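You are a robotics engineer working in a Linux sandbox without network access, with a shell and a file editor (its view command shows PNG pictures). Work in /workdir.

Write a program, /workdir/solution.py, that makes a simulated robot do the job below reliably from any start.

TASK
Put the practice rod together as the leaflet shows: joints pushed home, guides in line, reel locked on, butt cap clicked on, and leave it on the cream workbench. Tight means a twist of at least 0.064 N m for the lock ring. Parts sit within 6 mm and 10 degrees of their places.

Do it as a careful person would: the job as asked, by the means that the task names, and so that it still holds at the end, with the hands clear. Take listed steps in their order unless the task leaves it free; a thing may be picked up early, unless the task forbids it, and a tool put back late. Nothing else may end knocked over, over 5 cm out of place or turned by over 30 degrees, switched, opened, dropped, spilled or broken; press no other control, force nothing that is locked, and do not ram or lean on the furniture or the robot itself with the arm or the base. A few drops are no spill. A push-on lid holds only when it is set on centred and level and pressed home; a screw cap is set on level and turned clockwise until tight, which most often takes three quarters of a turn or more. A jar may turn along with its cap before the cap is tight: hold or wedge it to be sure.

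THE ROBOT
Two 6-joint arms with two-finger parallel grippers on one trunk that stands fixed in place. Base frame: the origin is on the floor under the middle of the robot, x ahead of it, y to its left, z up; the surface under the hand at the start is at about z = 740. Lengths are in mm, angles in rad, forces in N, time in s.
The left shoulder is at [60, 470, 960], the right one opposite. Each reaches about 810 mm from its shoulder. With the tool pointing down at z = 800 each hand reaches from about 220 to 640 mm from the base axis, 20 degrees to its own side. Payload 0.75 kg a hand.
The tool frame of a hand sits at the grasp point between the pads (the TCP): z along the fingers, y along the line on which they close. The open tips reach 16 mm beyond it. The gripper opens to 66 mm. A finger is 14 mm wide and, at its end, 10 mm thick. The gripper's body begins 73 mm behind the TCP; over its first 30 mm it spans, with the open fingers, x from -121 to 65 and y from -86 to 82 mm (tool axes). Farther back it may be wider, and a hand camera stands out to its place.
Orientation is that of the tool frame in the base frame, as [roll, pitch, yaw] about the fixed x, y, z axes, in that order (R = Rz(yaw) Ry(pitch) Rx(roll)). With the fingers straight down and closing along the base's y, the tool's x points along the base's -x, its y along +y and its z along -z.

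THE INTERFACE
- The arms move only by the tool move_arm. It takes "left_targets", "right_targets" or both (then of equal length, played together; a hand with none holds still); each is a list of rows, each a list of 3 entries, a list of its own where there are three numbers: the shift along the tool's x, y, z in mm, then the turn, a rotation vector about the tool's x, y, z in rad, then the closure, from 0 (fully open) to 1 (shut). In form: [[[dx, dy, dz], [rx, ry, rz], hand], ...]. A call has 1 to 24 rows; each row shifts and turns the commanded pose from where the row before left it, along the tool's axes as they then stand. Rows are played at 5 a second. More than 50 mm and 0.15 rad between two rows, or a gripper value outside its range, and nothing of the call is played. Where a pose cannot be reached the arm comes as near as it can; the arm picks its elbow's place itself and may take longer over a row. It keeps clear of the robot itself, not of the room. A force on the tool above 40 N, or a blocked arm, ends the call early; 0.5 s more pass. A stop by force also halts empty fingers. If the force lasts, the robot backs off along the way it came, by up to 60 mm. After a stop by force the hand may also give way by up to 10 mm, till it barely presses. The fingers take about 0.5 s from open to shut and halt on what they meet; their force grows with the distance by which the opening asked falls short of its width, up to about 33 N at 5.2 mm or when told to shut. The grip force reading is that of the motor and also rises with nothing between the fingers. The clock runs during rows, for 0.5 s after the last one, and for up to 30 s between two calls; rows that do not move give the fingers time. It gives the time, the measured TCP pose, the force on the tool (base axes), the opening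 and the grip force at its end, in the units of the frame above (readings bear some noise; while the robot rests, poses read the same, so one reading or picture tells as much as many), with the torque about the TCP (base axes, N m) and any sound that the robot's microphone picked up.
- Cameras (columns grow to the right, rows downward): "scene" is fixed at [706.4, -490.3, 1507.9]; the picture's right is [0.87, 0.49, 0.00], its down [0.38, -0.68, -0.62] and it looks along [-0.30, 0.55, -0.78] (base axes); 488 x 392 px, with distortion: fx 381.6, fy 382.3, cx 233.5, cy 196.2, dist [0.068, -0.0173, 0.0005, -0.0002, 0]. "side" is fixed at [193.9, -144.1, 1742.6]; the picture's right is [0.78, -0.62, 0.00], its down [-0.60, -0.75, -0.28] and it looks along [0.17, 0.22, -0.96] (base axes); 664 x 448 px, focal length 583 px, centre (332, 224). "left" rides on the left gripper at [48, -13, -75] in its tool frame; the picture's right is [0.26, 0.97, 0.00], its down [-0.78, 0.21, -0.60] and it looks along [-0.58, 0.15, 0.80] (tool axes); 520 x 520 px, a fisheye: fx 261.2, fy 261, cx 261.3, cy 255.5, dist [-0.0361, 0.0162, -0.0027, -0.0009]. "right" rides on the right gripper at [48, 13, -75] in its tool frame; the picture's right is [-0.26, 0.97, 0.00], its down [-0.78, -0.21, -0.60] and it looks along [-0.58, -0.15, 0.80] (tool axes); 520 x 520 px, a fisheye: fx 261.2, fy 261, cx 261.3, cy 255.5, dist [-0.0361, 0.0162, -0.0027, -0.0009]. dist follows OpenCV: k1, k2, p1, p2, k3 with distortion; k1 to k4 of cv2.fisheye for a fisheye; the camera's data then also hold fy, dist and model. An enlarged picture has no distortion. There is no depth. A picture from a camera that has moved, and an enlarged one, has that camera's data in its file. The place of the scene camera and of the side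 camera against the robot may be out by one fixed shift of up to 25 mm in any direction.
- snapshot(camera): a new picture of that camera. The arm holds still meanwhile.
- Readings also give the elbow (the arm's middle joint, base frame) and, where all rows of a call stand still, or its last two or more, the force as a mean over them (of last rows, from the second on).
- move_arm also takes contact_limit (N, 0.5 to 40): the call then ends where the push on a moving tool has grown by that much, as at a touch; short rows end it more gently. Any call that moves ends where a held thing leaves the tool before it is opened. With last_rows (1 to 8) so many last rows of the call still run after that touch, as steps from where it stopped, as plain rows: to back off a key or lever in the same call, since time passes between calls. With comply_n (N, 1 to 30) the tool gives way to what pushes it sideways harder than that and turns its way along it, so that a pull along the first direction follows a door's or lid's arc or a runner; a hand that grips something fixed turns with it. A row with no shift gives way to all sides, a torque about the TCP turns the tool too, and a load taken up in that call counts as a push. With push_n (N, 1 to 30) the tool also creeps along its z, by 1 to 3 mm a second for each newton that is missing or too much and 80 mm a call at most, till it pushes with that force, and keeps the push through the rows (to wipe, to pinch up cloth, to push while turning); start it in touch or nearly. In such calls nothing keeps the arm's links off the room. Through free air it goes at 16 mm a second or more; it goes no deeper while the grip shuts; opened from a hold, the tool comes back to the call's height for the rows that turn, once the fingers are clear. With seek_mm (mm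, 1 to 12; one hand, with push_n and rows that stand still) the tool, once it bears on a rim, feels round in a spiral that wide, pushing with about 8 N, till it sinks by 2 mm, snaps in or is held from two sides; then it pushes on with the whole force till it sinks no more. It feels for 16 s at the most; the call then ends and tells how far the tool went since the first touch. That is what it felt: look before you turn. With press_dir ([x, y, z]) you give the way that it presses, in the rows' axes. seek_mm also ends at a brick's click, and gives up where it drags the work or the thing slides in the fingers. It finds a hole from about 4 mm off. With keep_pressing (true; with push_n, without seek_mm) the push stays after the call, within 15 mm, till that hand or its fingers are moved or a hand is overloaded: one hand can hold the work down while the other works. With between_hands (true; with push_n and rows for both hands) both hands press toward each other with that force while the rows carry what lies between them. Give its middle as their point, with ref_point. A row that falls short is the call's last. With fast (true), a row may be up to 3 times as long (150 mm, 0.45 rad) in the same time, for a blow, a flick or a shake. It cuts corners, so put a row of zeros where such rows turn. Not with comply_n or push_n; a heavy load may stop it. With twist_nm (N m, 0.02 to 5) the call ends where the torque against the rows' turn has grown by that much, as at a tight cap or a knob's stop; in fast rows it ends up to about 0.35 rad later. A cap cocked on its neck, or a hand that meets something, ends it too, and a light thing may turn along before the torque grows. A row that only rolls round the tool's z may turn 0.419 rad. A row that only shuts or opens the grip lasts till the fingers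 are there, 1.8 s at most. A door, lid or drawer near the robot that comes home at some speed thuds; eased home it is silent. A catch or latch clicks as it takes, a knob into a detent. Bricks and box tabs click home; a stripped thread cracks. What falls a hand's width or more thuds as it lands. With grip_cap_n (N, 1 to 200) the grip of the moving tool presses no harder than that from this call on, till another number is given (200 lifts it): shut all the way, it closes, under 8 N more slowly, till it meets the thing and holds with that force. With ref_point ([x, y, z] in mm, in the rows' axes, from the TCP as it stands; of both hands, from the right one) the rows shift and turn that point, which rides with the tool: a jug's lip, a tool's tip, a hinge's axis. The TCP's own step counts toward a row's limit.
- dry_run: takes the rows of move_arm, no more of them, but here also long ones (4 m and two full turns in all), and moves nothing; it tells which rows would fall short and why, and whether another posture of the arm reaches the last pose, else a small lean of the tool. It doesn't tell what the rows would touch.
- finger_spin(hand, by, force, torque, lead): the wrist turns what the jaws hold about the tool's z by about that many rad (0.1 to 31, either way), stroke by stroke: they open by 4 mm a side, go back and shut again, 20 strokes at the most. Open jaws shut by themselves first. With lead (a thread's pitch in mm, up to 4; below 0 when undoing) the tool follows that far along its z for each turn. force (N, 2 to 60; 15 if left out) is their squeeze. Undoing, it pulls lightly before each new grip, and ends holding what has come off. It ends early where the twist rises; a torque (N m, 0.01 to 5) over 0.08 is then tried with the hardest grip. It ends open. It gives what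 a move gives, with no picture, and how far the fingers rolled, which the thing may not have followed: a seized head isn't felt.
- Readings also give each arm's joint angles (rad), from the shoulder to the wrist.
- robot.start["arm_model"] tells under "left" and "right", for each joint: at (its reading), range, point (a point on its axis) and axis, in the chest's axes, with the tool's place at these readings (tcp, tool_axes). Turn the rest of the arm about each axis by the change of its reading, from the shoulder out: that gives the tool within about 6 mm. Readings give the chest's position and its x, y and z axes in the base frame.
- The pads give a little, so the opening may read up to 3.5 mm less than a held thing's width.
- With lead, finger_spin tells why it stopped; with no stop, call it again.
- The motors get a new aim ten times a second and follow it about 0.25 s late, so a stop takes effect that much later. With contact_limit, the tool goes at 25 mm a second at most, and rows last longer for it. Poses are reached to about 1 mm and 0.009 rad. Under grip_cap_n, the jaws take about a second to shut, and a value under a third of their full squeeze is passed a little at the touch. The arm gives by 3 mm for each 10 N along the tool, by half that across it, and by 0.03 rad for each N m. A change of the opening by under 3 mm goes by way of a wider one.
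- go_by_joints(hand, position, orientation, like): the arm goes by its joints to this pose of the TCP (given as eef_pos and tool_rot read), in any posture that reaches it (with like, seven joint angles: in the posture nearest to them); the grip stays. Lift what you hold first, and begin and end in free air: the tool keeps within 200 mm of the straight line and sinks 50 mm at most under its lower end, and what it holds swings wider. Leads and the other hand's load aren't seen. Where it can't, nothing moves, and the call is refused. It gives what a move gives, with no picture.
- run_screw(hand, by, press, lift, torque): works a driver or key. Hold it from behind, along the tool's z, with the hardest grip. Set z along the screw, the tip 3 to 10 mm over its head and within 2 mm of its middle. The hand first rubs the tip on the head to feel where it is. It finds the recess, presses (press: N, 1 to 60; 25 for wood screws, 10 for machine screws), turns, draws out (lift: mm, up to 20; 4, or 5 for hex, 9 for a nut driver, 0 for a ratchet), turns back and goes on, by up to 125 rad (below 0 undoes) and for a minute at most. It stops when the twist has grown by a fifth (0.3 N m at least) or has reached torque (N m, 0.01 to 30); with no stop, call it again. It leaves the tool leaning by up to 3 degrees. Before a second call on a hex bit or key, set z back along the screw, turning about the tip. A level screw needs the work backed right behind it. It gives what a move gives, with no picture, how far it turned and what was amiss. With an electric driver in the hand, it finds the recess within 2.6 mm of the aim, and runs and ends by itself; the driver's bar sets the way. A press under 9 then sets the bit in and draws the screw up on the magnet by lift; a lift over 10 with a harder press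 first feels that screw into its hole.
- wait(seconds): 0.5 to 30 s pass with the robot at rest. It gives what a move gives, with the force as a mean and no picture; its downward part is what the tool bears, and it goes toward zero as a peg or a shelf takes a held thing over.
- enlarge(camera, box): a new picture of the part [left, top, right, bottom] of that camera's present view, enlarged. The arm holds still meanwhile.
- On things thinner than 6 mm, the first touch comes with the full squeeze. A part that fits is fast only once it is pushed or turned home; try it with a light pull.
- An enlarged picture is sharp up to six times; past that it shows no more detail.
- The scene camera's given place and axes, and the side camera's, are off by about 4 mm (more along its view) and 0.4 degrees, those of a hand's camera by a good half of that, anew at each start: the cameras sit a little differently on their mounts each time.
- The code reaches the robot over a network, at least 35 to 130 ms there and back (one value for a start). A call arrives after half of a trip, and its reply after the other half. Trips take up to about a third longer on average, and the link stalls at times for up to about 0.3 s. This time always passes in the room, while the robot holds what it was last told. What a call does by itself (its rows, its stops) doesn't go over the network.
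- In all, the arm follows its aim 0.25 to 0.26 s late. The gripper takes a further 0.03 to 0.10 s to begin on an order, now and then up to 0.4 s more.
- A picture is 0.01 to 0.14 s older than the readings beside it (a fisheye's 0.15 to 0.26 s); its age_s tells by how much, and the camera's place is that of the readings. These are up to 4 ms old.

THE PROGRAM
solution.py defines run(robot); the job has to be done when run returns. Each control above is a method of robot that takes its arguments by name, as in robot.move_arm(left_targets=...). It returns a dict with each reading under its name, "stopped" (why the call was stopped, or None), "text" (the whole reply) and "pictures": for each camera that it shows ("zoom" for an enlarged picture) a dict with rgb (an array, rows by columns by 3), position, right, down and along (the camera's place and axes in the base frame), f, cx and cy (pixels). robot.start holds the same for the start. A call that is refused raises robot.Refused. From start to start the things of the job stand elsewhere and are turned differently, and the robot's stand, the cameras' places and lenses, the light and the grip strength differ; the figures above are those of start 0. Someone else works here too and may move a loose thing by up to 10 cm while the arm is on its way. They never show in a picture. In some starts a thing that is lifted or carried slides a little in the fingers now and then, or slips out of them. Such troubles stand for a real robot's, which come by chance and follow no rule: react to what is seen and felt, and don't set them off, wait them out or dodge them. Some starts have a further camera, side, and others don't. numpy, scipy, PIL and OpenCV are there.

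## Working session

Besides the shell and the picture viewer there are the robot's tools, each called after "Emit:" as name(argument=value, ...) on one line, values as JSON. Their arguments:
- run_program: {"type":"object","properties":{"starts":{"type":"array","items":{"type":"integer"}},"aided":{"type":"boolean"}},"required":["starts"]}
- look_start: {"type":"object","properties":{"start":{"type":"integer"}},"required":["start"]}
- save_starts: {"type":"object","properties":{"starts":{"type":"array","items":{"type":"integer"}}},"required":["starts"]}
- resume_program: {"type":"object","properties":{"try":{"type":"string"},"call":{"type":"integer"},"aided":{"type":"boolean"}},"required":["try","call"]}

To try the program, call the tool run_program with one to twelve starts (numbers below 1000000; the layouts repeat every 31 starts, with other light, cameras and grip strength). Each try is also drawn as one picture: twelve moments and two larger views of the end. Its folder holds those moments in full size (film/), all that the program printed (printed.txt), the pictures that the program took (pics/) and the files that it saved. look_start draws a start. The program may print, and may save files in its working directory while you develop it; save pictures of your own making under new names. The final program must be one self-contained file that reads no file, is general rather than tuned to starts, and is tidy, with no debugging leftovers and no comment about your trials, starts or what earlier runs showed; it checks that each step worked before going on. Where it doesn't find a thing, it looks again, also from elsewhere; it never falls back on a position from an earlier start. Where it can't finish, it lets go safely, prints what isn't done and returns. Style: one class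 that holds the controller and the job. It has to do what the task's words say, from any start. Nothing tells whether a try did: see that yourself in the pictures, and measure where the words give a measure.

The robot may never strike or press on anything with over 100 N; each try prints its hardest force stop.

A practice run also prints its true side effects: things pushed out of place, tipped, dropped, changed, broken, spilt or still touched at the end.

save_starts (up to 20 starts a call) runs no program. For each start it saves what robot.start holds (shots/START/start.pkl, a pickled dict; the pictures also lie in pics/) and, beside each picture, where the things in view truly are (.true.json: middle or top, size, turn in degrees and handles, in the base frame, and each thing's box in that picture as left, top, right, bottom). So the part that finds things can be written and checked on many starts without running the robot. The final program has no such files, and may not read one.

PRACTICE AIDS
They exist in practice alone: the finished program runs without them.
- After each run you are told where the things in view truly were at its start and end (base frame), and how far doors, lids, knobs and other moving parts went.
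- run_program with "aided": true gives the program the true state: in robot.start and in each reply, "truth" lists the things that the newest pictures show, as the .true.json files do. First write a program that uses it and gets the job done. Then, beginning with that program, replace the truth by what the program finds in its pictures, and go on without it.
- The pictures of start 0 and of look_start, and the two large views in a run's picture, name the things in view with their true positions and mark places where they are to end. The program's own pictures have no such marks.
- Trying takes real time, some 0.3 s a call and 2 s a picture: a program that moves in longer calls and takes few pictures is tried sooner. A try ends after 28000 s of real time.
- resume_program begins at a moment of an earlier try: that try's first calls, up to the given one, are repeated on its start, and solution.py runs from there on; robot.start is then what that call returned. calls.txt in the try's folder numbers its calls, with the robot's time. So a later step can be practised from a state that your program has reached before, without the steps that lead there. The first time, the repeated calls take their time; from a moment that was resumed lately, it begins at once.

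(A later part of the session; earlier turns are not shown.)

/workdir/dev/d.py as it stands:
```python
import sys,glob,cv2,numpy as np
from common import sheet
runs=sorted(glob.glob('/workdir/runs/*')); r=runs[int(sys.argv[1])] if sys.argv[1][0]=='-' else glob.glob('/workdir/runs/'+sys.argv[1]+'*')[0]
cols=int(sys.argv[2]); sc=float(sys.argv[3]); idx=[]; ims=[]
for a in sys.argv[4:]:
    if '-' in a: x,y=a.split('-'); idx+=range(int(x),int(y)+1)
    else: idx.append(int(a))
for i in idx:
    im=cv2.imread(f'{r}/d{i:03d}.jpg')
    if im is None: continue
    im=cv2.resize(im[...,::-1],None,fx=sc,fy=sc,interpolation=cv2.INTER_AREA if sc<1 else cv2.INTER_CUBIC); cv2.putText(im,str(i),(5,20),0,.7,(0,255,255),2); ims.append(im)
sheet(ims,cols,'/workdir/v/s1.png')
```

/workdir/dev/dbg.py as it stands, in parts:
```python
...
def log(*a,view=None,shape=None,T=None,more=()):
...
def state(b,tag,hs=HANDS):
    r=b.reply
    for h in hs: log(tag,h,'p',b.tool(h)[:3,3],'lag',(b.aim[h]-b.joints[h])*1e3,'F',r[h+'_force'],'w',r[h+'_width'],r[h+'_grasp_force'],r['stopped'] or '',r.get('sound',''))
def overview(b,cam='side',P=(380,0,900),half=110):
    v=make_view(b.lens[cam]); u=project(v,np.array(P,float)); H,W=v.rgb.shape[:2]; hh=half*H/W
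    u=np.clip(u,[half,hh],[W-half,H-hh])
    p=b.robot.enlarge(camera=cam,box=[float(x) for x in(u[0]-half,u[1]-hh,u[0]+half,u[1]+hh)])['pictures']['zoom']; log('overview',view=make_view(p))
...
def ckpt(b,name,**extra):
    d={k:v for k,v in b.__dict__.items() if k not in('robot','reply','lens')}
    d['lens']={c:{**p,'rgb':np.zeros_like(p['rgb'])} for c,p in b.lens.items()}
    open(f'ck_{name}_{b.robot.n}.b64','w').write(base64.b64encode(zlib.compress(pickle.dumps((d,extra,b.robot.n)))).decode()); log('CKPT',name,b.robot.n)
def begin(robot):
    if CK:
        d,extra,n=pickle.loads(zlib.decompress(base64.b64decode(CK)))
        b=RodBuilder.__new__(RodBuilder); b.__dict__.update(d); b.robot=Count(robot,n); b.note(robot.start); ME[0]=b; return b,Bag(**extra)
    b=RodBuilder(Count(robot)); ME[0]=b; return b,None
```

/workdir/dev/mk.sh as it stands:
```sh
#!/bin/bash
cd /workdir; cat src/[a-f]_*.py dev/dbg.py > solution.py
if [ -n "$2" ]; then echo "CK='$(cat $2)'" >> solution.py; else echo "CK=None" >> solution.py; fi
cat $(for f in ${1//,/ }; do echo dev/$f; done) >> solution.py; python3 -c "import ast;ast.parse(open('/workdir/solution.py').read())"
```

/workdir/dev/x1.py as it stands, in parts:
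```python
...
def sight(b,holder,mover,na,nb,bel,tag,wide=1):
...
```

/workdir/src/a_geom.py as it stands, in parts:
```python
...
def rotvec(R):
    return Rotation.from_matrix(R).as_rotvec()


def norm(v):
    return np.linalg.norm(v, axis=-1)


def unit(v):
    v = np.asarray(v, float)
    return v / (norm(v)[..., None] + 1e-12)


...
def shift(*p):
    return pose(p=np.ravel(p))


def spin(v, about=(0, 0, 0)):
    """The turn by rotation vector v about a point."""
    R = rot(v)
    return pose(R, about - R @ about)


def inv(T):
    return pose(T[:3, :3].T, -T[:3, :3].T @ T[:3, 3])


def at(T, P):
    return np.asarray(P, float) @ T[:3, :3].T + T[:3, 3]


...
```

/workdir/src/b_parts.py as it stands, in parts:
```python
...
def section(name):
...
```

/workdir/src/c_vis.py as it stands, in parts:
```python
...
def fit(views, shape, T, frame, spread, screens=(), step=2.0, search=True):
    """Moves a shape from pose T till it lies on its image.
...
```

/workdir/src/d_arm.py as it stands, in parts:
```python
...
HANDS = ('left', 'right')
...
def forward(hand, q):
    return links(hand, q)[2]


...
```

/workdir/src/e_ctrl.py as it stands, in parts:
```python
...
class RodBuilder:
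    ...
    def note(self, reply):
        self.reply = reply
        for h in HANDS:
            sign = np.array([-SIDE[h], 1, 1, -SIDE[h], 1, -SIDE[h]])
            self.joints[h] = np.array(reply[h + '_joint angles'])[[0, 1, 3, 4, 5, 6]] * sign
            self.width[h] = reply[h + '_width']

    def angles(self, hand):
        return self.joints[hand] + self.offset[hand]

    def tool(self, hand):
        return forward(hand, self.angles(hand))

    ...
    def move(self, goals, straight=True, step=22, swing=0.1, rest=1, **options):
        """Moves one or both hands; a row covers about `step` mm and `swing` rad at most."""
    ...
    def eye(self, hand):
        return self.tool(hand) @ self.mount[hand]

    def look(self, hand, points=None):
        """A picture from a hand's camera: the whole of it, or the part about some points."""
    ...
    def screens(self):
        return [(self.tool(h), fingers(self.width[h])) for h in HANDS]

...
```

```bash
cd /workdir; for s in 0 5; do sed -n '/CKPT cal/,$p' runs/013_start$s/log.txt | grep -v travel | cut -c1-200; done; cd dev; python3 d.py 013_start0 3 0.7 25-31
```

```text
 102.6  CKPT cal 35
 107.8 [13] pick1 left red 0.87 0.57 d [ 1.17 -1.35  7.42  1.87  0.87  0.04] doubt [0.11 0.25 0.04 3.42 0.07 0.21]
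 111.5  err [ 2.   -0.46  1.42 -0.02 -0.05  0.58]
 111.5 [14] pick2 left red 0.85 0.59 d [-0.1  -0.46 -0.99 -0.32  0.04 -0.03] doubt [0.1  0.17 0.03 1.84 0.03 0.16]
 113.8  err [ 1.71  0.15  1.08 -0.06 -0.06 -0.05]
 113.8 [15] pick3 left red 0.85 0.57 d [ 0.03  0.62 -1.08 -0.31  0.08  0.02] doubt [0.09 0.15 0.03 1.77 0.03 0.14]
 113.8  before closing [ 1.18 -1.2   1.88]
 115.8  closed left p [380.62 148.66 773.46] lag [-4.26  9.21 11.03  0.43 -5.13 -1.32] F [2.5, -2.5, 8.0] w 1.90 32.80  
 117.8  lifted left p [378.64 150.61 808.74] lag [ -0.36 -29.32  -9.56  -3.79   7.33   0.43] F [-0.7, 0.5, -6.9] w 1.90 33.40  
 117.8 [16] held left red 0.89 0.38 d [ 0.5   0.59 -1.13 -0.6  -0.51  0.13] doubt [0.22 0.16 1.01 1.99 1.26 0.2 ]
 117.8  held at [ 1.41 -0.3   1.96] [-1.    0.   -0.02]
 128.7  presented left p [395.42 -46.72 946.65] lag [-6.05  6.25 -5.67 -1.22 -3.74  3.22] F [-3.7, 16.1, 5.0] w 1.90 33.00  
 134.4  right near right p [403.01  13.58 971.67] lag [ 1.9  -2.55 -2.38 -1.87  1.19 -3.01] F [9.1, 11.0, 4.5] w 39.80 0.10  
 134.4 [17] over1 right red 0.96 0.44 d [ 6.06 -0.19 -0.99 -0.83  1.48  2.73] doubt [0.09 0.07 0.2  1.48 0.19 0.07]
 138.0  right in right p [401.86  20.2  950.98] lag [ 2.62 14.01  0.99 -3.65 -3.28 -3.38] F [2.3, 2.4, 3.3] w 26.00 0.00  
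 138.0 [18] over2 right red 0.96 0.51 d [ 0.02 -0.24 -0.02 -0.18  1.16  0.07] doubt [0.08 0.06 0.15 1.18 0.14 0.05]
 138.0  before closing [-0.32 -1.16  2.1 ] [ 0.96 -0.01  0.26]
 138.0 [19] overview
 140.1  both left p [394.58 -48.63 947.22] lag [-4.05  3.25  1.33 -3.22 -2.74  3.22] F [-1.2, 6.6, 3.1] w 1.90 32.80  
 140.1  both right p [401.82  20.17 950.78] lag [ 0.62 14.01  0.99  2.35 -3.28 -3.38] F [-4.4, -6.6, 1.2] w 3.30 33.00  
 142.6  left open left p [394.63 -48.4  946.91] lag [-4.05  3.25  1.33 -1.22 -2.74  3.22] F [0.1, 2.5, 0.2] w 30.20 0.10  
 142.6  left open right p [401.8   20.15 949.59] lag [ 0.62 12.01  0.99  2.35 -3.28 -2.38] F [-4.2, -5.8, 1.0] w 3.20 33.30  
 143.8  left back left p [367.13 -46.93 935.82] lag [ -8.43 -37.04   5.27 -13.7    3.8   -4.18] F [4.4, -15.2, -7.2] w 30.20 0.10  
 143.8  left back right p [401.8   20.15 949.59] lag [ 0.62 12.01  0.99  2.35 -3.28 -2.38] F [-4.5, -6.4, 0.2] w 3.20 33.00  
 143.8 [20] after left red 0.86 0.27 d [-4.65 -1.05  0.31  0.9   0.14 -2.71] doubt [0.12 0.21 0.03 3.68 0.1  0.2 ]
 143.8 [21] after right red 0.99 0.69 d [-0.97 -0.25 -1.43  0.73  0.01 -0.59] doubt [0.25 0.2  0.89 1.93 1.26 0.59]
 165.8  holder right p [395.34 -80.46 952.35] lag [  4.77 -13.21  -2.06   6.55 -12.54  -5.79] F [6.5, 9.1, -6.9] w 3.40 33.00  
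 171.1 [22] pick1 left yellow 0.82 0.70 d [ 1.59 -0.64  2.77  0.51  1.05 -0.06] doubt [0.24 0.29 0.04 3.14 0.06 0.3 ]
 174.7  err [ 0.04 -0.78 -0.   -0.03  0.02 -0.14]
 174.7 [23] pick2 left yellow 0.85 0.73 d [-0.23 -0.33 -0.96 -0.41  0.21 -0.03] doubt [0.17 0.19 0.04 1.71 0.04 0.18]
 177.0  err [ 0.99 -0.77  2.1  -0.09 -0.38  0.28]
 177.0 [24] pick3 left yellow 0.81 0.73 d [ 0.21 -0.29  0.35 -0.38  0.2   0.04] doubt [0.16 0.15 0.04 1.58 0.03 0.15]
 177.0  before closing [ 0.22 -0.39  1.63]
 178.9  closed left p [321.85 113.76 768.73] lag [-0.71 10.98  6.2  -4.46 -1.22  0.33] F [4.0, -4.3, 8.1] w 3.20 32.60  
 180.9  lifted left p [322.71 114.08 804.14] lag [ -0.9  -37.9    6.17  -6.67  -3.29   5.27] F [1.5, -2.1, -6.8] w 4.00 0.40  
 180.9 [25] held left yellow 0.92 0.71 d [-0.34  0.6   0.91  0.78  0.08  0.42] doubt [0.26 0.14 0.78 1.79 0.59 0.73]
 180.9  held at [0.85 0.2  1.98] [-0.93  0.   -0.36]
 191.4  near left p [397.82  60.07 958.42] lag [-2.18 10.69 -7.11 -2.33 -1.06  1.03] F [-8.0, 9.1, -0.5] w 3.20 33.20  
 191.4  near right p [393.77 -81.72 955.77] lag [ 1.77 -3.21 -9.06  5.55 -7.54 -5.79] F [1.2, 3.7, -3.7] w 3.40 33.10  
 191.4  CKPT near 82
 191.4 [26] overview
 191.4 [27] j right q 1.00 0.97 n 104 130 rel [ 3.43  7.58 -6.37] dir [-4.81 -0.28  2.66] n [-0.28  0.01 -0.96]
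 191.4 [28] j left q 1.00 0.98 n 45 121 rel [ 2.55  8.21 -4.82] dir [2.3  0.08 3.96] n [-0.97 -0.03  0.22]
 191.4  j => along 7.54 lateral [ 2.48  0.04 -6.15] dir [ 1.58 -0.01  0.83]
 191.4 [29] l
 191.4 [30] r
  98.6  CKPT cal 34
 104.0 [13] pick1 left red 0.87 0.53 d [ 2.21 -0.92  6.9   1.43  0.63  0.03] doubt [0.11 0.28 0.05 3.46 0.06 0.23]
 108.0  err [-3.03  0.22 -0.76 -0.12  0.18 -0.24]
 108.0 [14] pick2 left red 0.89 0.55 d [-0.53 -0.86 -0.03  0.01 -0.01  0.04] doubt [0.1  0.19 0.04 1.86 0.04 0.17]
 110.1  err [-3.28  0.59 -1.79  0.27  0.49  0.  ]
 110.1 [15] pick3 left red 0.88 0.53 d [ 0.06  0.17 -1.04 -0.25 -0.16  0.03] doubt [0.09 0.15 0.04 1.8  0.04 0.14]
 110.1  before closing [-0.95  3.3  -1.16]
 112.0  closed left p [535.7  275.79 772.15] lag [ -0.5   10.19 -13.26   1.15   1.67  -2.09] F [-7.7, 3.4, 3.2] w 2.10 31.70  
 114.1  lifted left p [531.83 275.45 802.22] lag [  1.7  -37.69  -0.41  -1.08  -6.14   4.18] F [-2.4, 1.4, -6.3] w 2.10 31.90  
 114.1 [16] held left red 0.89 0.37 d [-3.69  0.18 -3.74 -2.64 -0.63 -0.1 ] doubt [0.24 0.15 0.96 1.99 1.1  0.19]
 114.1  held at [-0.23 -0.44 -0.98] [-1.   -0.   -0.06]
 124.2  presented left p [397.72 -47.76 946.01] lag [-5.39 -1.07 -4.99 -6.47 -7.92 -1.24] F [-5.2, 15.4, 4.4] w 2.10 31.70  
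 129.8  right near right p [401.37  13.62 981.7 ] lag [ 2.37 17.57  0.52 -7.81  0.85 -5.7 ] F [2.6, 1.7, 4.5] w 39.80 0.00  
 129.8 [17] over1 right red 0.96 0.43 d [ 1.   -4.71 -1.08 -1.02 -1.41 -0.23] doubt [0.11 0.08 0.25 1.6  0.23 0.08]
 133.4  right in right p [404.15  16.76 948.36] lag [  5.21   9.35  14.58 -10.31  -8.94  -1.86] F [0.5, -0.7, 2.9] w 26.10 0.00  
 133.4 [18] over2 right red 0.98 0.52 d [ 0.05 -0.24  0.72  0.35  1.32  0.02] doubt [0.08 0.07 0.16 1.27 0.16 0.07]
 133.4  before closing [ 0.15 -1.46 -1.49] [ 0.97 -0.01  0.25]
 133.4 [19] overview
 135.5  both left p [397.44 -48.96 946.4 ] lag [-4.39 -4.07  2.01 -6.47 -7.92 -1.24] F [-1.5, 6.6, 1.5] w 2.10 32.30  
 135.5  both right p [404.96  16.85 947.6 ] lag [ 3.21  9.35 12.58 -1.31 -3.94 -6.86] F [3.2, 2.3, 4.0] w 3.40 32.30  
 137.1  left open left p [397.29 -49.42 945.83] lag [ -4.39  -6.07   2.01 -10.47  -7.92  -1.24] F [0.1, -3.5, 1.0] w 30.00 0.00  
 137.1  left open right p [403.76  17.25 946.92] lag [ 1.21  9.35 10.58 -1.31 -3.94 -6.86] F [1.6, 2.0, 3.2] w 3.30 32.10  
 138.3  left back left p [367.71 -48.13 932.35] lag [ -3.75 -38.18   1.21 -14.35   1.95  -0.24] F [4.0, -15.3, -7.4] w 30.00 0.10  
 138.3  left back right p [403.75  17.23 945.73] lag [ 1.21  7.35 10.58 -1.31 -3.94 -6.86] F [1.6, 1.4, 2.5] w 3.30 31.80  
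 138.3 [20] after left red 0.92 0.16 d [-6.21  4.21 -1.31  0.95 -3.1  -3.16] doubt [0.12 0.3  0.04 3.78 0.12 0.22]
 138.3 [21] after right red 0.99 0.74 d [-0.19 -0.34 -1.74  0.86  0.06 -0.4 ] doubt [0.17 0.19 0.88 1.94 1.26 0.57]
 161.4  holder right p [396.87 -79.07 950.33] lag [  0.11 -16.09   3.74  -1.49  -5.04  -5.12] F [3.7, 8.7, -5.8] w 3.30 32.30  
 166.9 [22] pick1 left yellow 0.89 0.59 d [ 2.41 -1.96  2.4   0.65  1.33 -0.06] doubt [0.21 0.4  0.05 3.04 0.06 0.36]
 170.4  err [ 0.01 -1.37  0.73 -0.32 -0.08 -0.15]
 170.4 [23] pick2 left yellow 0.91 0.68 d [ 0.44  0.26 -0.47 -0.47  0.15  0.03] doubt [0.15 0.2  0.04 1.7  0.04 0.19]
 172.4  err [ 1.59  1.23  2.17  0.06 -0.19  0.04]
 172.4 [24] pick3 left yellow 0.89 0.70 d [-0.14  0.02 -0.35 -0.2  -0.29 -0.02] doubt [0.14 0.17 0.04 1.63 0.03 0.16]
 172.4  before closing [-1.68 -1.93  1.66]
 174.4  closed left p [473.16 265.66 769.41] lag [ 0.19  9.4   3.45 -2.42 -2.01 -3.96] F [2.5, -2.1, 5.3] w 3.00 32.20  
 176.4  lifted left p [472.75 266.56 804.95] lag [  2.04 -27.9   -4.39  -2.08   4.79   4.47] F [4.2, -1.9, -5.9] w 3.00 32.00  
 176.4 [25] held left yellow 0.94 0.53 d [ 1.63  0.39  0.3   0.26 -0.27  0.27] doubt [0.32 0.16 0.84 1.81 0.7  0.76]
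 176.4  held at [-1.56  0.11  1.69] [-0.93  0.   -0.38]
 187.7  near left p [396.09  60.81 957.11] lag [  2.05  13.98 -19.03 -11.48   5.67  -1.29] F [-11.0, 10.5, -4.5] w 3.00 32.00  
 187.7  near right p [395.75 -80.01 953.75] lag [-1.89 -6.09 -1.26 -3.49 -3.04 -5.12] F [0.9, 2.8, -3.5] w 3.40 32.30  
 187.7  CKPT near 81
 187.7 [26] overview
 187.7 [27] j right q 0.93 0.95 n 100 130 rel [-0.23  5.94 -9.24] dir [-5.07 -0.49  4.96] n [-0.34  0.02 -0.94]
 187.7 [28] j left q 0.99 1.00 n 94 107 rel [ 1.07  8.17 -6.3 ] dir [ 0.78 -0.06  3.91] n [-0.99  0.    0.16]
 187.7  j => along 5.79 lateral [ 0.51  0.15 -9.61] dir [ 0.61 -0.05  2.91]
 187.7 [29] l
 187.7 [30] r[ WARN:0@0.243] global loadsave.cpp:275 findDecoder imread_('/workdir/runs/013_start0/d031.jpg'): can't open/read file: check file path/integrity
```

View /workdir/v/s1.png

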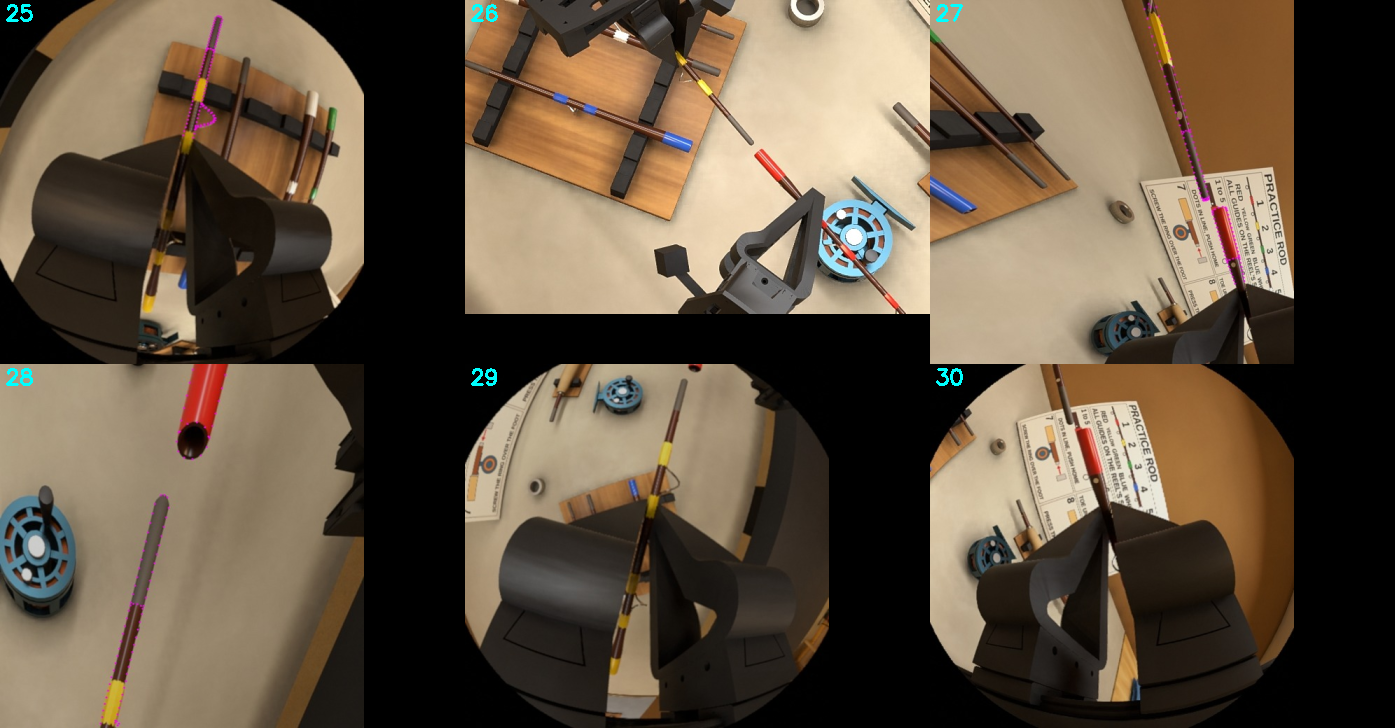

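```bash
cd /workdir; grep -n "^7[0-9] " runs/013_start0/texts.txt | cut -c1-300
cat > dev/e9.py <<'E'
def aimjoint(b,holder,mover,na,nb,bel,gapmm,wide=1,tag='j'):
    ax,along,lat,d=sight(b,holder,mover,na,nb,bel,tag,wide)
    tip=(b.tool(mover)@bel[mover][1])[:3,3]
    return ax,lat,shift(-lat+(gapmm-along)*ax)@spin(-np.cross(ax,d),tip)@b.tool(mover)
def run(robot):
    b,k=begin(robot)
    bel={c:[k.HR,k.HL] for c in HANDS}
    for i in range(4):
        ax,lat,G=aimjoint(b,'right','left','red','yellow',bel,4,2.5 if i==0 else 1)
        if norm(lat)<0.9: break
        before=b.tool('left')
        b.move({'left':shift(ax*14)@G},step=8,rest=0); b.move({'left':G},step=5,rest=2)
        log('tip err',at(b.tool('left')@bel['left'][1],0*X)-at(G@bel['left'][1],0*X))
        # the holder's belief about the other part follows from the tool's motion
    G=b.tool('left')
    for i in range(1,13):
        b.move({'left':shift(-ax*3*i)@G},step=2,rest=1); state(b,'push %d'%(3*i))
        if i%2==0: sight(b,'right','left','red','yellow',bel,'p',1)
        if b.reply['stopped']: break
    overview(b)
    ckpt(b,'pushed',**k.__dict__,bel=bel)
E
dev/mk.sh x1.py,e9.py runs/013_start0/ck_near_82.b64
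```

```text
70:70 snapshot {'camera': 'left'} taken
71:71 move_arm {} clock: 173.1 | left joints allow a turn about the tool's z of: [2.793, -3.142]
72:72 move_arm {} clock: 174.7 | left joints allow a turn about the tool's z of: [2.793, -3.142]
73:73 snapshot {'camera': 'left'} taken
74:74 move_arm {} clock: 177.0 | left joints allow a turn about the tool's z of: [2.793, -3.142]
75:75 snapshot {'camera': 'left'} taken
76:76 move_arm {} clock: 178.9 | left joints allow a turn about the tool's z of: [2.793, -3.142]
77:77 move_arm {} clock: 180.9 | left joints allow a turn about the tool's z of: [2.793, -3.142]
78:78 snapshot {'camera': 'left'} taken
79:79 move_arm {} clock: 183.0 | left joints allow a turn about the tool's z of: [2.793, -3.142]
```

Emit:
resume_program(try="013_start0", call=82, aided=true)

```text
start 0: the program ran to its end; ended at 215 s after 31 calls; force stops 0; side effects: practice tip is still touched; practice second is still touched; picture: runs/014_start0/film.png
truly, at the start (base frame, mm): cream workbench top [525.0, -20.0, 740.0], turned -90.0 degrees; red-banded rod section middle [388.0, 137.0, 764.0], turned -57.0 degrees; yellow-banded rod section middle [335.0, 105.0, 764.0], turned 118.0 degrees; green-banded rod section middle [447.0, 168.0, 765.0], turned -61.0 degrees; blue-banded rod section middle [362.0, 120.0, 758.0], turned 30.0 degrees; white-banded rod section middle [427.0, 157.0, 766.0], turned 121.0 degrees; cork-gripped butt section middle [570.0, -181.0, 766.0], turned -88.0 degrees; small fly reel middle [468.0, -103.0, 758.0], turned 153.0 degrees; lock ring middle [570.0, 69.0, 748.0], turned 116.0 degrees; butt cap middle [418.0, -268.0, 750.0], turned 110.0 degrees; section rest middle [391.0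, 137.0, 754.0], turned -60.0 degrees; blue small fly reel spool middle [461.0, -106.0, 775.0], turned to 0.0 degrees (shut 0.0, open 360.0); blue small fly reel drag knob middle [461.0, -104.0, 743.0], turned to 0.0 degrees (shut 0.0, open 300.0); grip rest middle [569.0, -171.0, 752.0], turned -88.0 degrees; leaflet middle [733.0, -76.0, 873.0], turned -94.0 degrees
truly, at the end (base frame, mm): cream workbench top [525.0, -20.0, 740.0], turned -90.0 degrees; red-banded rod section middle [400.0, -135.0, 958.0], turned -11.0 degrees; yellow-banded rod section middle [394.0, 36.0, 956.0], turned -21.0 degrees; green-banded rod section middle [446.0, 168.0, 765.0], turned -61.0 degrees; blue-banded rod section middle [362.0, 120.0, 758.0], turned 30.0 degrees; white-banded rod section middle [427.0, 157.0, 766.0], turned 121.0 degrees; cork-gripped butt section middle [570.0, -181.0, 766.0], turned -88.0 degrees; small fly reel middle [468.0, -103.0, 758.0], turned 153.0 degrees; lock ring middle [570.0, 69.0, 748.0], turned 116.0 degrees; butt cap middle [418.0, -268.0, 750.0], turned 110.0 degrees; blue small fly reel spool middle [461.0, -106.0, 775.0], turned to 0.0 degrees (shut 0.0, open 360.0); blue small fly reel drag knob middle [461.0, -104.0, 743.0], turned to 0.0 degrees (shut 0.0, open 300.0); section rest middle [391.0, 137.0, 754.0], turned -60.0 degrees; grip rest middle [569.0, -171.0, 752.0], turned -88.0 degrees; leaflet middle [733.0, -76.0, 873.0], turned -94.0 degrees
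truly, parts that move: blue small fly reel spool turns from 0 (shut) to 360 (open) degrees: 0 at the start, 0 to 0 on the way, 0 at the end; blue small fly reel drag knob turns from 0 (shut) to 300 (open) degrees: 0 at the start, 0 to 0 on the way, 0 at the end
```

```bash
cd /workdir; grep -v " q " runs/014_start0/log.txt | cut -c1-170; grep -i "sound\|click" runs/014_start0/texts.txt | cut -c1-300; cd dev; python3 d.py 014_start0 4 0.65 1-40
```

```text
 189.2  j => along 8.13 lateral [ 1.82  0.01 -6.67] dir [ 1.5  -0.02  1.88]
 192.9  tip err [-0.26  0.58 -0.64]
 192.9  j => along 4.27 lateral [ 0.15 -0.01 -0.74] dir [0.63 0.01 0.97]
 195.0  push 3 left p [393.77  54.16 959.92] lag [-4.57 10.79 -8.5  -2.35  3.52 -5.13] F [-10.5, 11.2, -2.5] w 3.00 32.90  
 195.0  push 3 right p [393.98 -82.1  956.68] lag [ 1.77 -3.21 -9.06  6.55 -2.54 -3.79] F [1.3, 2.9, -3.6] w 3.40 33.10  
 196.5  push 6 left p [394.43  51.89 960.27] lag [ -6.    12.35 -10.03  -3.53   4.89  -6.38] F [-11.4, 12.3, -2.3] w 3.00 32.30  
 196.5  push 6 right p [394.01 -82.24 956.58] lag [ 1.77 -3.21 -9.06  5.55 -2.54 -3.79] F [1.1, 1.5, -2.4] w 3.40 33.10  
 196.5  p => along 1.20 lateral [-0.42  0.02 -3.12] dir [ 0.12 -0.   -0.33]
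 198.9  push 9 left p [395.32  50.26 960.24] lag [ -8.39  13.   -10.74  -5.71   3.39  -5.62] F [-12.0, 14.2, -2.9] w 3.00 32.80  
 198.9  push 9 right p [395.22 -83.53 956.38] lag [ 4.77 -3.21 -9.06  3.55 -2.54 -1.79] F [1.2, 0.8, -2.5] w 3.40 32.60  
 200.5  push 12 left p [393.74  44.52 958.97] lag [-2.74  6.75 -4.66 -7.57  2.    2.15] F [-8.7, 9.5, -3.4] w 3.00 33.30  
 200.5  push 12 right p [395.22 -83.53 956.38] lag [ 4.77 -3.21 -9.06  3.55 -2.54 -1.79] F [1.1, 1.8, -2.8] w 3.40 33.00  
 200.5  p => along -5.78 lateral [-2.04  0.07 -4.76] dir [-0.25  0.01 -0.27]
 202.8  push 15 left p [392.38  41.12 960.44] lag [-1.05 10.6  -7.23 -6.98  1.73  0.95] F [-11.7, 11.6, -2.9] w 3.00 33.00  
 202.8  push 15 right p [395.22 -83.53 957.35] lag [ 4.77 -1.21 -9.06  3.55 -2.54 -1.79] F [0.9, 2.2, -2.7] w 3.40 33.10  
 204.1  push 18 left p [392.93  37.99 960.35] lag [-2.33  8.54 -4.56 -5.16  0.59 -1.24] F [-12.4, 12.5, -3.9] w 3.00 33.20  
 204.1  push 18 right p [394.84 -83.19 957.35] lag [ 3.77 -1.21 -9.06  3.55 -2.54 -1.79] F [1.6, 1.8, -2.9] w 3.40 32.80  
 204.1  p => along -13.42 lateral [-3.04  0.11 -4.24] dir [ 0.11 -0.   -0.44]
 206.2  push 21 left p [392.01  35.92 959.63] lag [ -2.57  10.59 -10.4   -2.65   0.58   0.59] F [-11.4, 11.1, -3.7] w 3.00 32.90  
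 206.2  push 21 right p [394.84 -83.19 957.35] lag [ 3.77 -1.21 -9.06  3.55 -2.54 -1.79] F [0.6, 2.3, -2.7] w 3.40 32.50  
 207.6  push 24 left p [392.49  31.81 960.18] lag [-1.77  8.75 -6.17 -1.6   1.71  0.43] F [-11.2, 12.7, -3.9] w 3.00 33.00  
 207.6  push 24 right p [394.84 -83.19 957.35] lag [ 3.77 -1.21 -9.06  3.55 -2.54 -1.79] F [1.1, 2.1, -2.3] w 3.40 33.10  
 207.6  p => along -19.56 lateral [-3.03  0.17 -4.37] dir [ 0.01  0.03 -1.41]
 209.6  push 27 left p [393.34  28.81 959.72] lag [-2.93  6.01 -3.87 -1.78  0.97  1.28] F [-11.7, 12.5, -3.6] w 3.00 33.00  
 209.6  push 27 right p [394.84 -83.19 958.33] lag [ 3.77  0.79 -9.06  3.55 -2.54 -1.79] F [1.3, 1.2, -1.5] w 3.40 33.20  
 210.8  push 30 left p [393.23  26.24 960.3 ] lag [-3.06  7.4  -3.91 -2.96 -0.63  2.15] F [-12.0, 12.5, -4.1] w 3.00 33.30  
 210.8  push 30 right p [394.84 -83.19 958.33] lag [ 3.77  0.79 -9.06  3.55 -2.54 -1.79] F [1.1, 2.0, -3.0] w 3.40 33.40  
 210.8  p => along -25.54 lateral [-2.5   0.12 -4.69] dir [-0.35  0.02 -0.83]
 212.8  push 33 left p [392.54  22.85 960.22] lag [-2.16  8.91 -7.42 -1.14  2.92  3.03] F [-11.5, 13.6, -3.6] w 3.00 32.10  
 212.8  push 33 right p [394.84 -83.19 958.33] lag [ 3.77  0.79 -9.06  3.55 -2.54 -1.79] F [0.6, 1.7, -2.5] w 3.40 32.80  
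 214.0  push 36 left p [392.7   19.68 960.21] lag [-2.21  7.54 -5.19 -1.32  1.62  3.89] F [-11.4, 13.2, -3.6] w 3.00 32.90  
 214.0  push 36 right p [394.84 -83.19 958.33] lag [ 3.77  0.79 -9.06  3.55 -2.54 -1.79] F [1.2, 2.0, -2.2] w 3.40 33.20  
 214.0  p => along -32.04 lateral [-2.44  0.08 -4.61] dir [-0.2   0.01 -0.57]
 214.0 [17] overview
 214.0  CKPT pushed 113[ WARN:0@0.624] global loadsave.cpp:275 findDecoder imread_('/workdir/runs/014_start0/d018.jpg'): can't open/read file: check file path/integrity
[ WARN:0@0.624] global loadsave.cpp:275 findDecoder imread_('/workdir/runs/014_start0/d019.jpg'): can't open/read file: check file path/integrity
[ WARN:0@0.624] global loadsave.cpp:275 findDecoder imread_('/workdir/runs/014_start0/d020.jpg'): can't open/read file: check file path/integrity
[ WARN:0@0.624] global loadsave.cpp:275 findDecoder imread_('/workdir/runs/014_start0/d021.jpg'): can't open/read file: check file path/integrity
[ WARN:0@0.624] global loadsave.cpp:275 findDecoder imread_('/workdir/runs/014_start0/d022.jpg'): can't open/read file: check file path/integrity
[ WARN:0@0.624] global loadsave.cpp:275 findDecoder imread_('/workdir/runs/014_start0/d023.jpg'): can't open/read file: check file path/integrity
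[ WARN:0@0.624] global loadsave.cpp:275 findDecoder imread_('/workdir/runs/014_start0/d024.jpg'): can't open/read file: check file path/integrity
[ WARN:0@0.624] global loadsave.cpp:275 findDecoder imread_('/workdir/runs/014_start0/d025.jpg'): can't open/read file: check file path/integrity
[ WARN:0@0.624] global loadsave.cpp:275 findDecoder imread_('/workdir/runs/014_start0/d026.jpg'): can't open/read file: check file path/integrity
[ WARN:0@0.624] global loadsave.cpp:275 findDecoder imread_('/workdir/runs/014_start0/d027.jpg'): can't open/read file: check file path/integrity
[ WARN:0@0.624] global loadsave.cpp:275 findDecoder imread_('/workdir/runs/014_start0/d028.jpg'): can't open/read file: check file path/integrity
[ WARN:0@0.624] global loadsave.cpp:275 findDecoder imread_('/workdir/runs/014_start0/d029.jpg'): can't open/read file: check file path/integrity
[ WARN:0@0.624] global loadsave.cpp:275 findDecoder imread_('/workdir/runs/014_start0/d030.jpg'): can't open/read file: check file path/integrity
[ WARN:0@0.624] global loadsave.cpp:275 findDecoder imread_('/workdir/runs/014_start0/d031.jpg'): can't open/read file: check file path/integrity
[ WARN:0@0.624] global loadsave.cpp:275 findDecoder imread_('/workdir/runs/014_start0/d032.jpg'): can't open/read file: check file path/integrity
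[ WARN:0@0.624] global loadsave.cpp:275 findDecoder imread_('/workdir/runs/014_start0/d033.jpg'): can't open/read file: check file path/integrity
[ WARN:0@0.624] global loadsave.cpp:275 findDecoder imread_('/workdir/runs/014_start0/d034.jpg'): can't open/read file: check file path/integrity
[ WARN:0@0.624] global loadsave.cpp:275 findDecoder imread_('/workdir/runs/014_start0/d035.jpg'): can't open/read file: check file path/integrity
[ WARN:0@0.624] global loadsave.cpp:275 findDecoder imread_('/workdir/runs/014_start0/d036.jpg'): can't open/read file: check file path/integrity
[ WARN:0@0.624] global loadsave.cpp:275 findDecoder imread_('/workdir/runs/014_start0/d037.jpg'): can't open/read file: check file path/integrity
[ WARN:0@0.624] global loadsave.cpp:275 findDecoder imread_('/workdir/runs/014_start0/d038.jpg'): can't open/read file: check file path/integrity
[ WARN:0@0.624] global loadsave.cpp:275 findDecoder imread_('/workdir/runs/014_start0/d039.jpg'): can't open/read file: check file path/integrity
[ WARN:0@0.624] global loadsave.cpp:275 findDecoder imread_('/workdir/runs/014_start0/d040.jpg'): can't open/read file: check file path/integrity
```

View /workdir/v/s1.png

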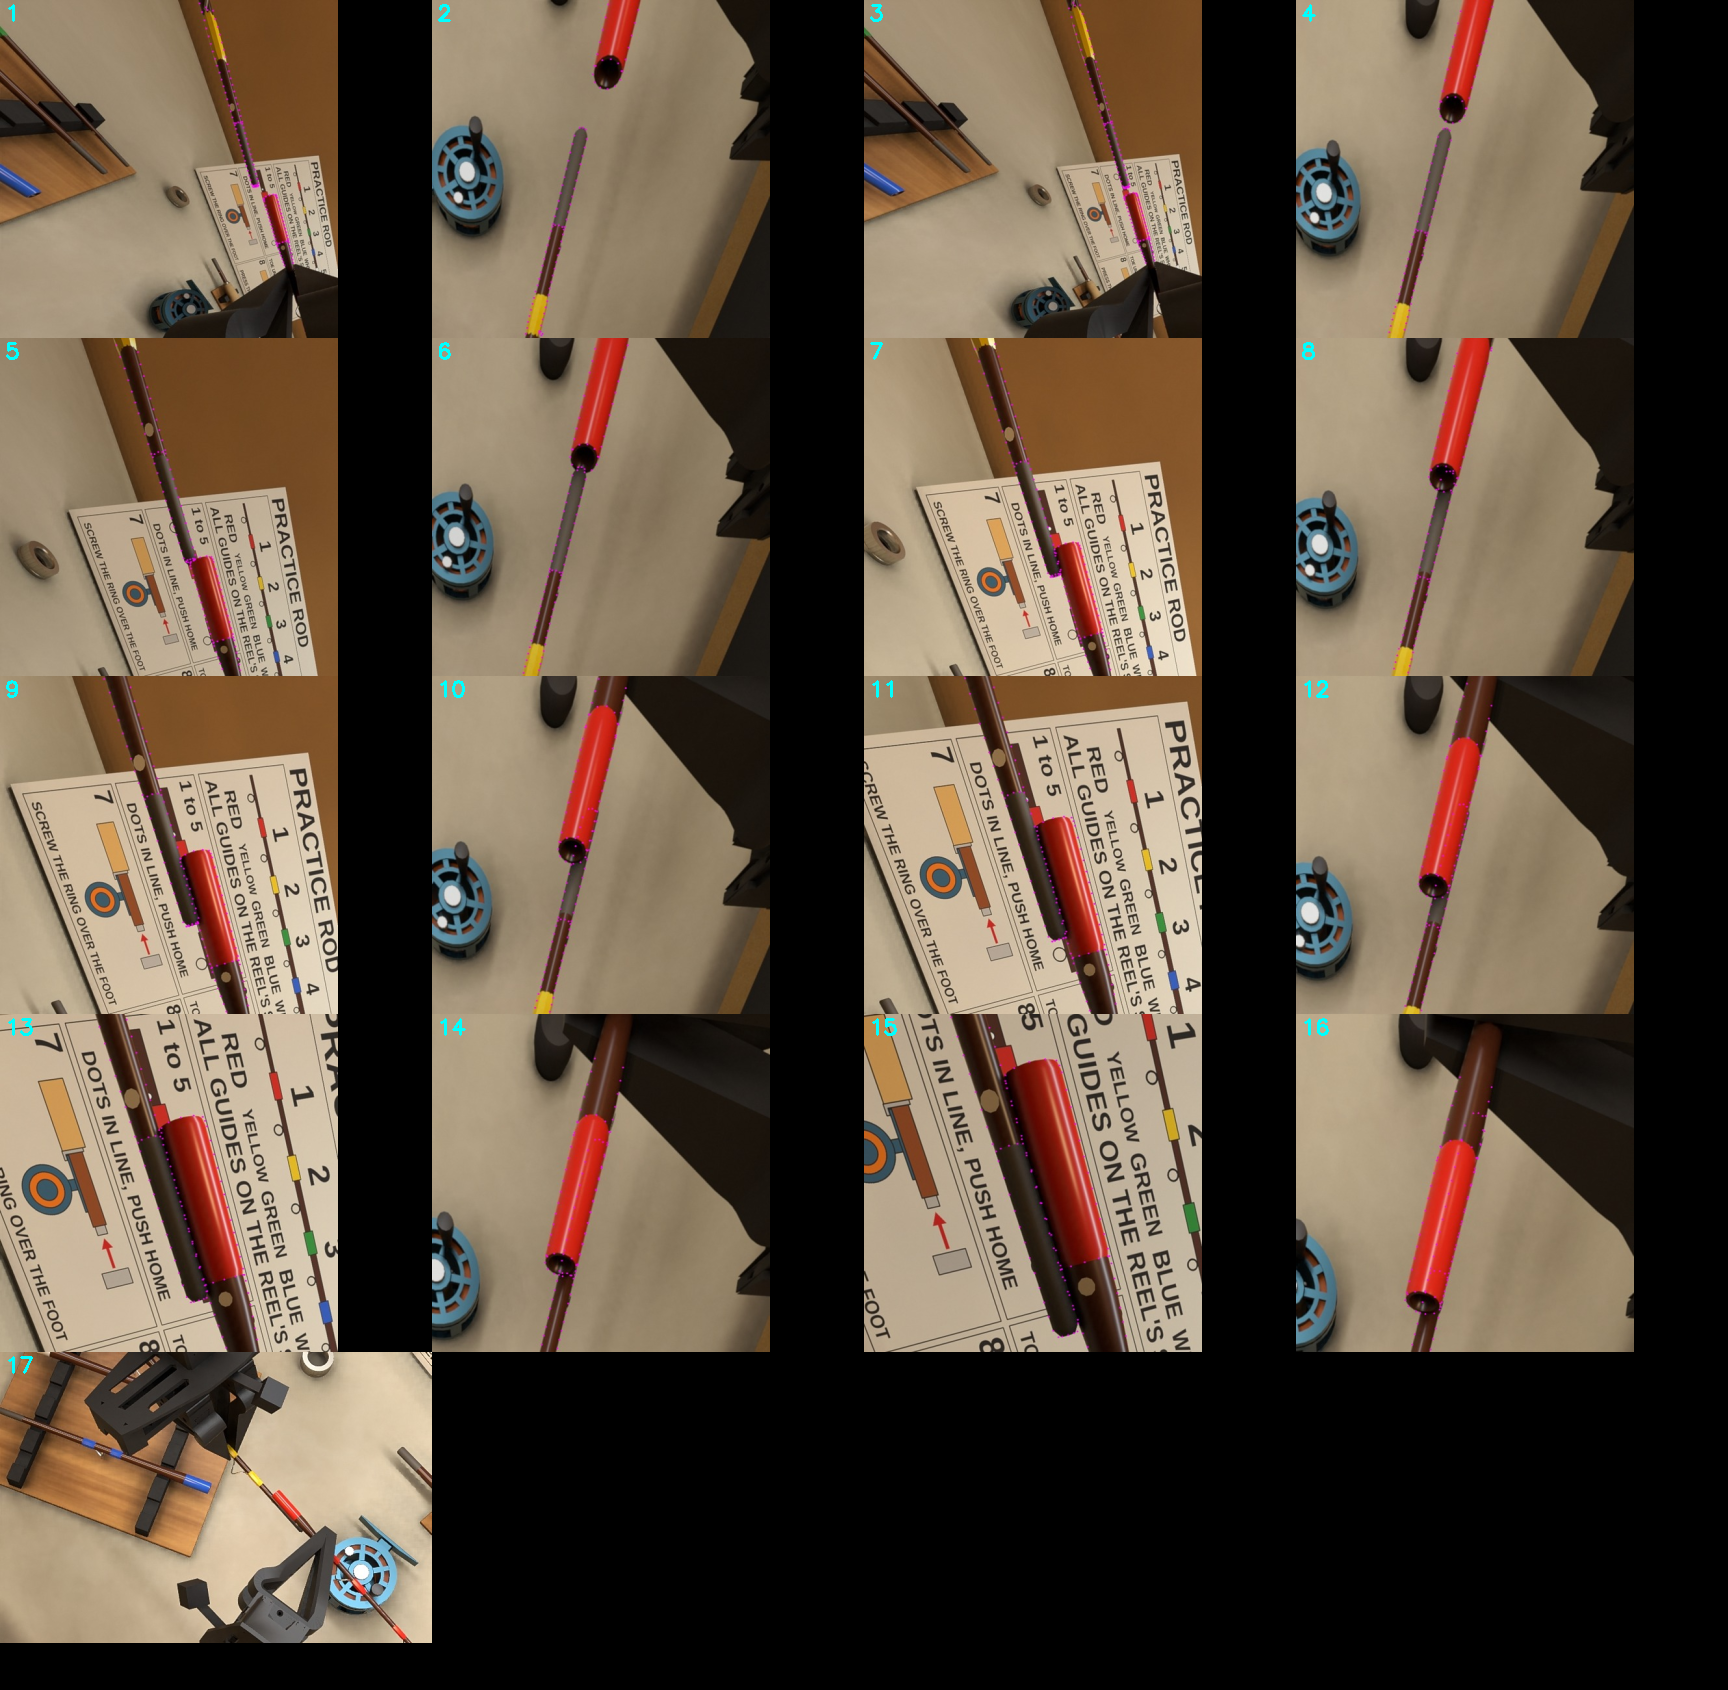

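```bash
cd /workdir; sed -i 's/    im=cv2.imread(f.{r}\/d{i:03d}.jpg.)/    im=cv2.imread(f"{r}\/d{i:03d}.jpg") if glob.glob(f"{r}\/d{i:03d}.jpg") else None/' dev/d.py
cat > dev/e10.py <<'E'
def rel(b,bel,wide=1):
    N=[];E=[];out=[]
    for c in ('right','left'):
        A=b.tool('right')@bel[c][0]; B=b.tool('left')@bel[c][1]
        v=b.look(c,[at(A,168*X),at(B,32*X)])
        fa=fit([v],section('red'),A,A@shift(185,0,0),np.array((1.5,1.5,1.5,.1,1.5,1.5))*wide,b.screens(),step=1)
        fb=fit([v],section('yellow'),B,B@shift(15,0,0),np.array((1.5,1.5,1.5,.1,1.5,1.5))*wide,b.screens(),step=1)
        bel[c]=[inv(b.tool('right'))@fa.T,inv(b.tool('left'))@fb.T]
        m=at(fa.T,200*X); ax=fa.T[:3,0]; n=unit(np.cross(ax,m-v.T[:3,3])); d=fb.T[:3,3]-m
        N.append(n); E.append(n@d); out.append((ax,ax@d))
    return np.linalg.solve(np.array(N+[out[0][0]]),np.array(E+[out[0][1]]))
def raw(b,h,d,rows=2):
    aim=b.aim[h]+d; step=inv(forward(h,b.aim[h]))@forward(h,aim); b.aim[h]=aim
    b.note(b.robot.move_arm(**{h+'_targets':[[step[:3,3].tolist(),rotvec(step[:3,:3]).tolist(),b.closure[h]]]+[[[0,0,0],[0,0,0],b.closure[h]]]*(rows-1)}))
def run(robot):
    b,k=begin(robot)
    bel={c:[k.HR,k.HL] for c in HANDS}
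    d=rel(b,bel,2.5)
    b.move({'left':shift(Y*18-d)@b.tool('left')},step=5,rest=2)
    data=[]
    def rec(tag):
        d=rel(b,bel); data.append(dict(tag=tag,d=d,q={h:b.angles(h) for h in HANDS},aim={h:b.aim[h]+b.offset[h] for h in HANDS},t=b.reply['clock']))
        pickle.dump((data,k.HR,k.HL),open('id.pkl','wb'))
    rec('start')
    for i in range(3): b.note(b.robot.wait(seconds=4)); rec('wait')
    for h,j,s in (('left',5,4),('left',4,4),('left',3,4),('right',5,4),('left',0,2.5),('left',2,4),('left',1,4)):
        for sg in [1]*6+[-1]*11+[1]*5:
            raw(b,h,np.eye(6)[j]*s*sg*1e-3); rec((h,j))
E
dev/mk.sh x1.py,e10.py runs/013_start5/ck_near_81.b64
```

```text
(no output)
```

Emit:
resume_program(try="013_start5", call=81)

```text
start 5: the program crashed; ended at 244 s after 80 calls; force stops 0; side effects: practice tip is still touched; practice second is still touched; picture: runs/015_start5/film.png
truly, at the start (base frame, mm): cream workbench top [675.0, -20.0, 740.0], turned -90.0 degrees; red-banded rod section middle [539.0, 255.0, 764.0], turned -79.0 degrees; yellow-banded rod section middle [479.0, 244.0, 764.0], turned 97.0 degrees; green-banded rod section middle [605.0, 262.0, 765.0], turned -82.0 degrees; blue-banded rod section middle [509.0, 248.0, 758.0], turned 8.0 degrees; white-banded rod section middle [583.0, 259.0, 766.0], turned 100.0 degrees; cork-gripped butt section middle [687.0, -274.0, 766.0], turned -74.0 degrees; small fly reel middle [588.0, -67.0, 758.0], turned 130.0 degrees; lock ring middle [452.0, -265.0, 748.0], turned -102.0 degrees; butt cap middle [469.0, -72.0, 750.0], turned 49.0 degrees; section rest middle [542.0, 253.0, 754.0], turned -82.0 degrees; blue small fly reel spool middle [581.0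, -67.0, 775.0], turned to 0.0 degrees (shut 0.0, open 360.0)
truly, at the end (base frame, mm): cream workbench top [675.0, -20.0, 740.0], turned -90.0 degrees; red-banded rod section middle [390.0, -139.0, 958.0], turned -6.0 degrees; yellow-banded rod section middle [391.0, 84.0, 965.0], turned -79.0 degrees; green-banded rod section middle [605.0, 262.0, 765.0], turned -82.0 degrees; blue-banded rod section middle [509.0, 248.0, 758.0], turned 8.0 degrees; white-banded rod section middle [583.0, 259.0, 766.0], turned 100.0 degrees; cork-gripped butt section middle [687.0, -274.0, 766.0], turned -74.0 degrees; small fly reel middle [588.0, -67.0, 758.0], turned 130.0 degrees; lock ring middle [452.0, -265.0, 748.0], turned -102.0 degrees; butt cap middle [469.0, -72.0, 750.0], turned 49.0 degrees; blue small fly reel spool middle [581.0, -67.0, 775.0], turned to 0.0 degrees (shut 0.0, open 360.0); section rest middle [542.0, 253.0, 754.0], turned -82.0 degrees; grip rest middle [685.0, -264.0, 752.0], turned -74.0 degrees
truly, parts that move: blue small fly reel spool turns from 0 (shut) to 360 (open) degrees: 0 at the start, 0 to 0 on the way, 0 at the end; blue small fly reel drag knob turns from 0 (shut) to 300 (open) degrees: 0 at the start, 0 to 0 on the way, 0 at the end
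Traceback (most recent call last):
  File "solution.py", line 882, in run
    raw(b,h,np.eye(6)[j]*s*sg*1e-3); rec((h,j))
                                     ~~~^^^^^^^
  File "solution.py", line 876, in rec
    d=rel(b,bel); data.append(dict(tag=tag,d=d,q={h:b.angles(h) for h in HANDS},aim={h:b.aim[h]+b.offset[h] for h in HANDS},t=b.reply['clock']))
  File "solution.py", line 865, in rel
    return np.linalg.solve(np.array(N+[out[0][0]]),np.array(E+[out[0][1]]))
           ~~~~~~~~~~~~~~~^^^^^^^^^^^^^^^^^^^^^^^^^^^^^^^^^^^^^^^^^^^^^^^^^
numpy.linalg.LinAlgError: Singular matrix
```

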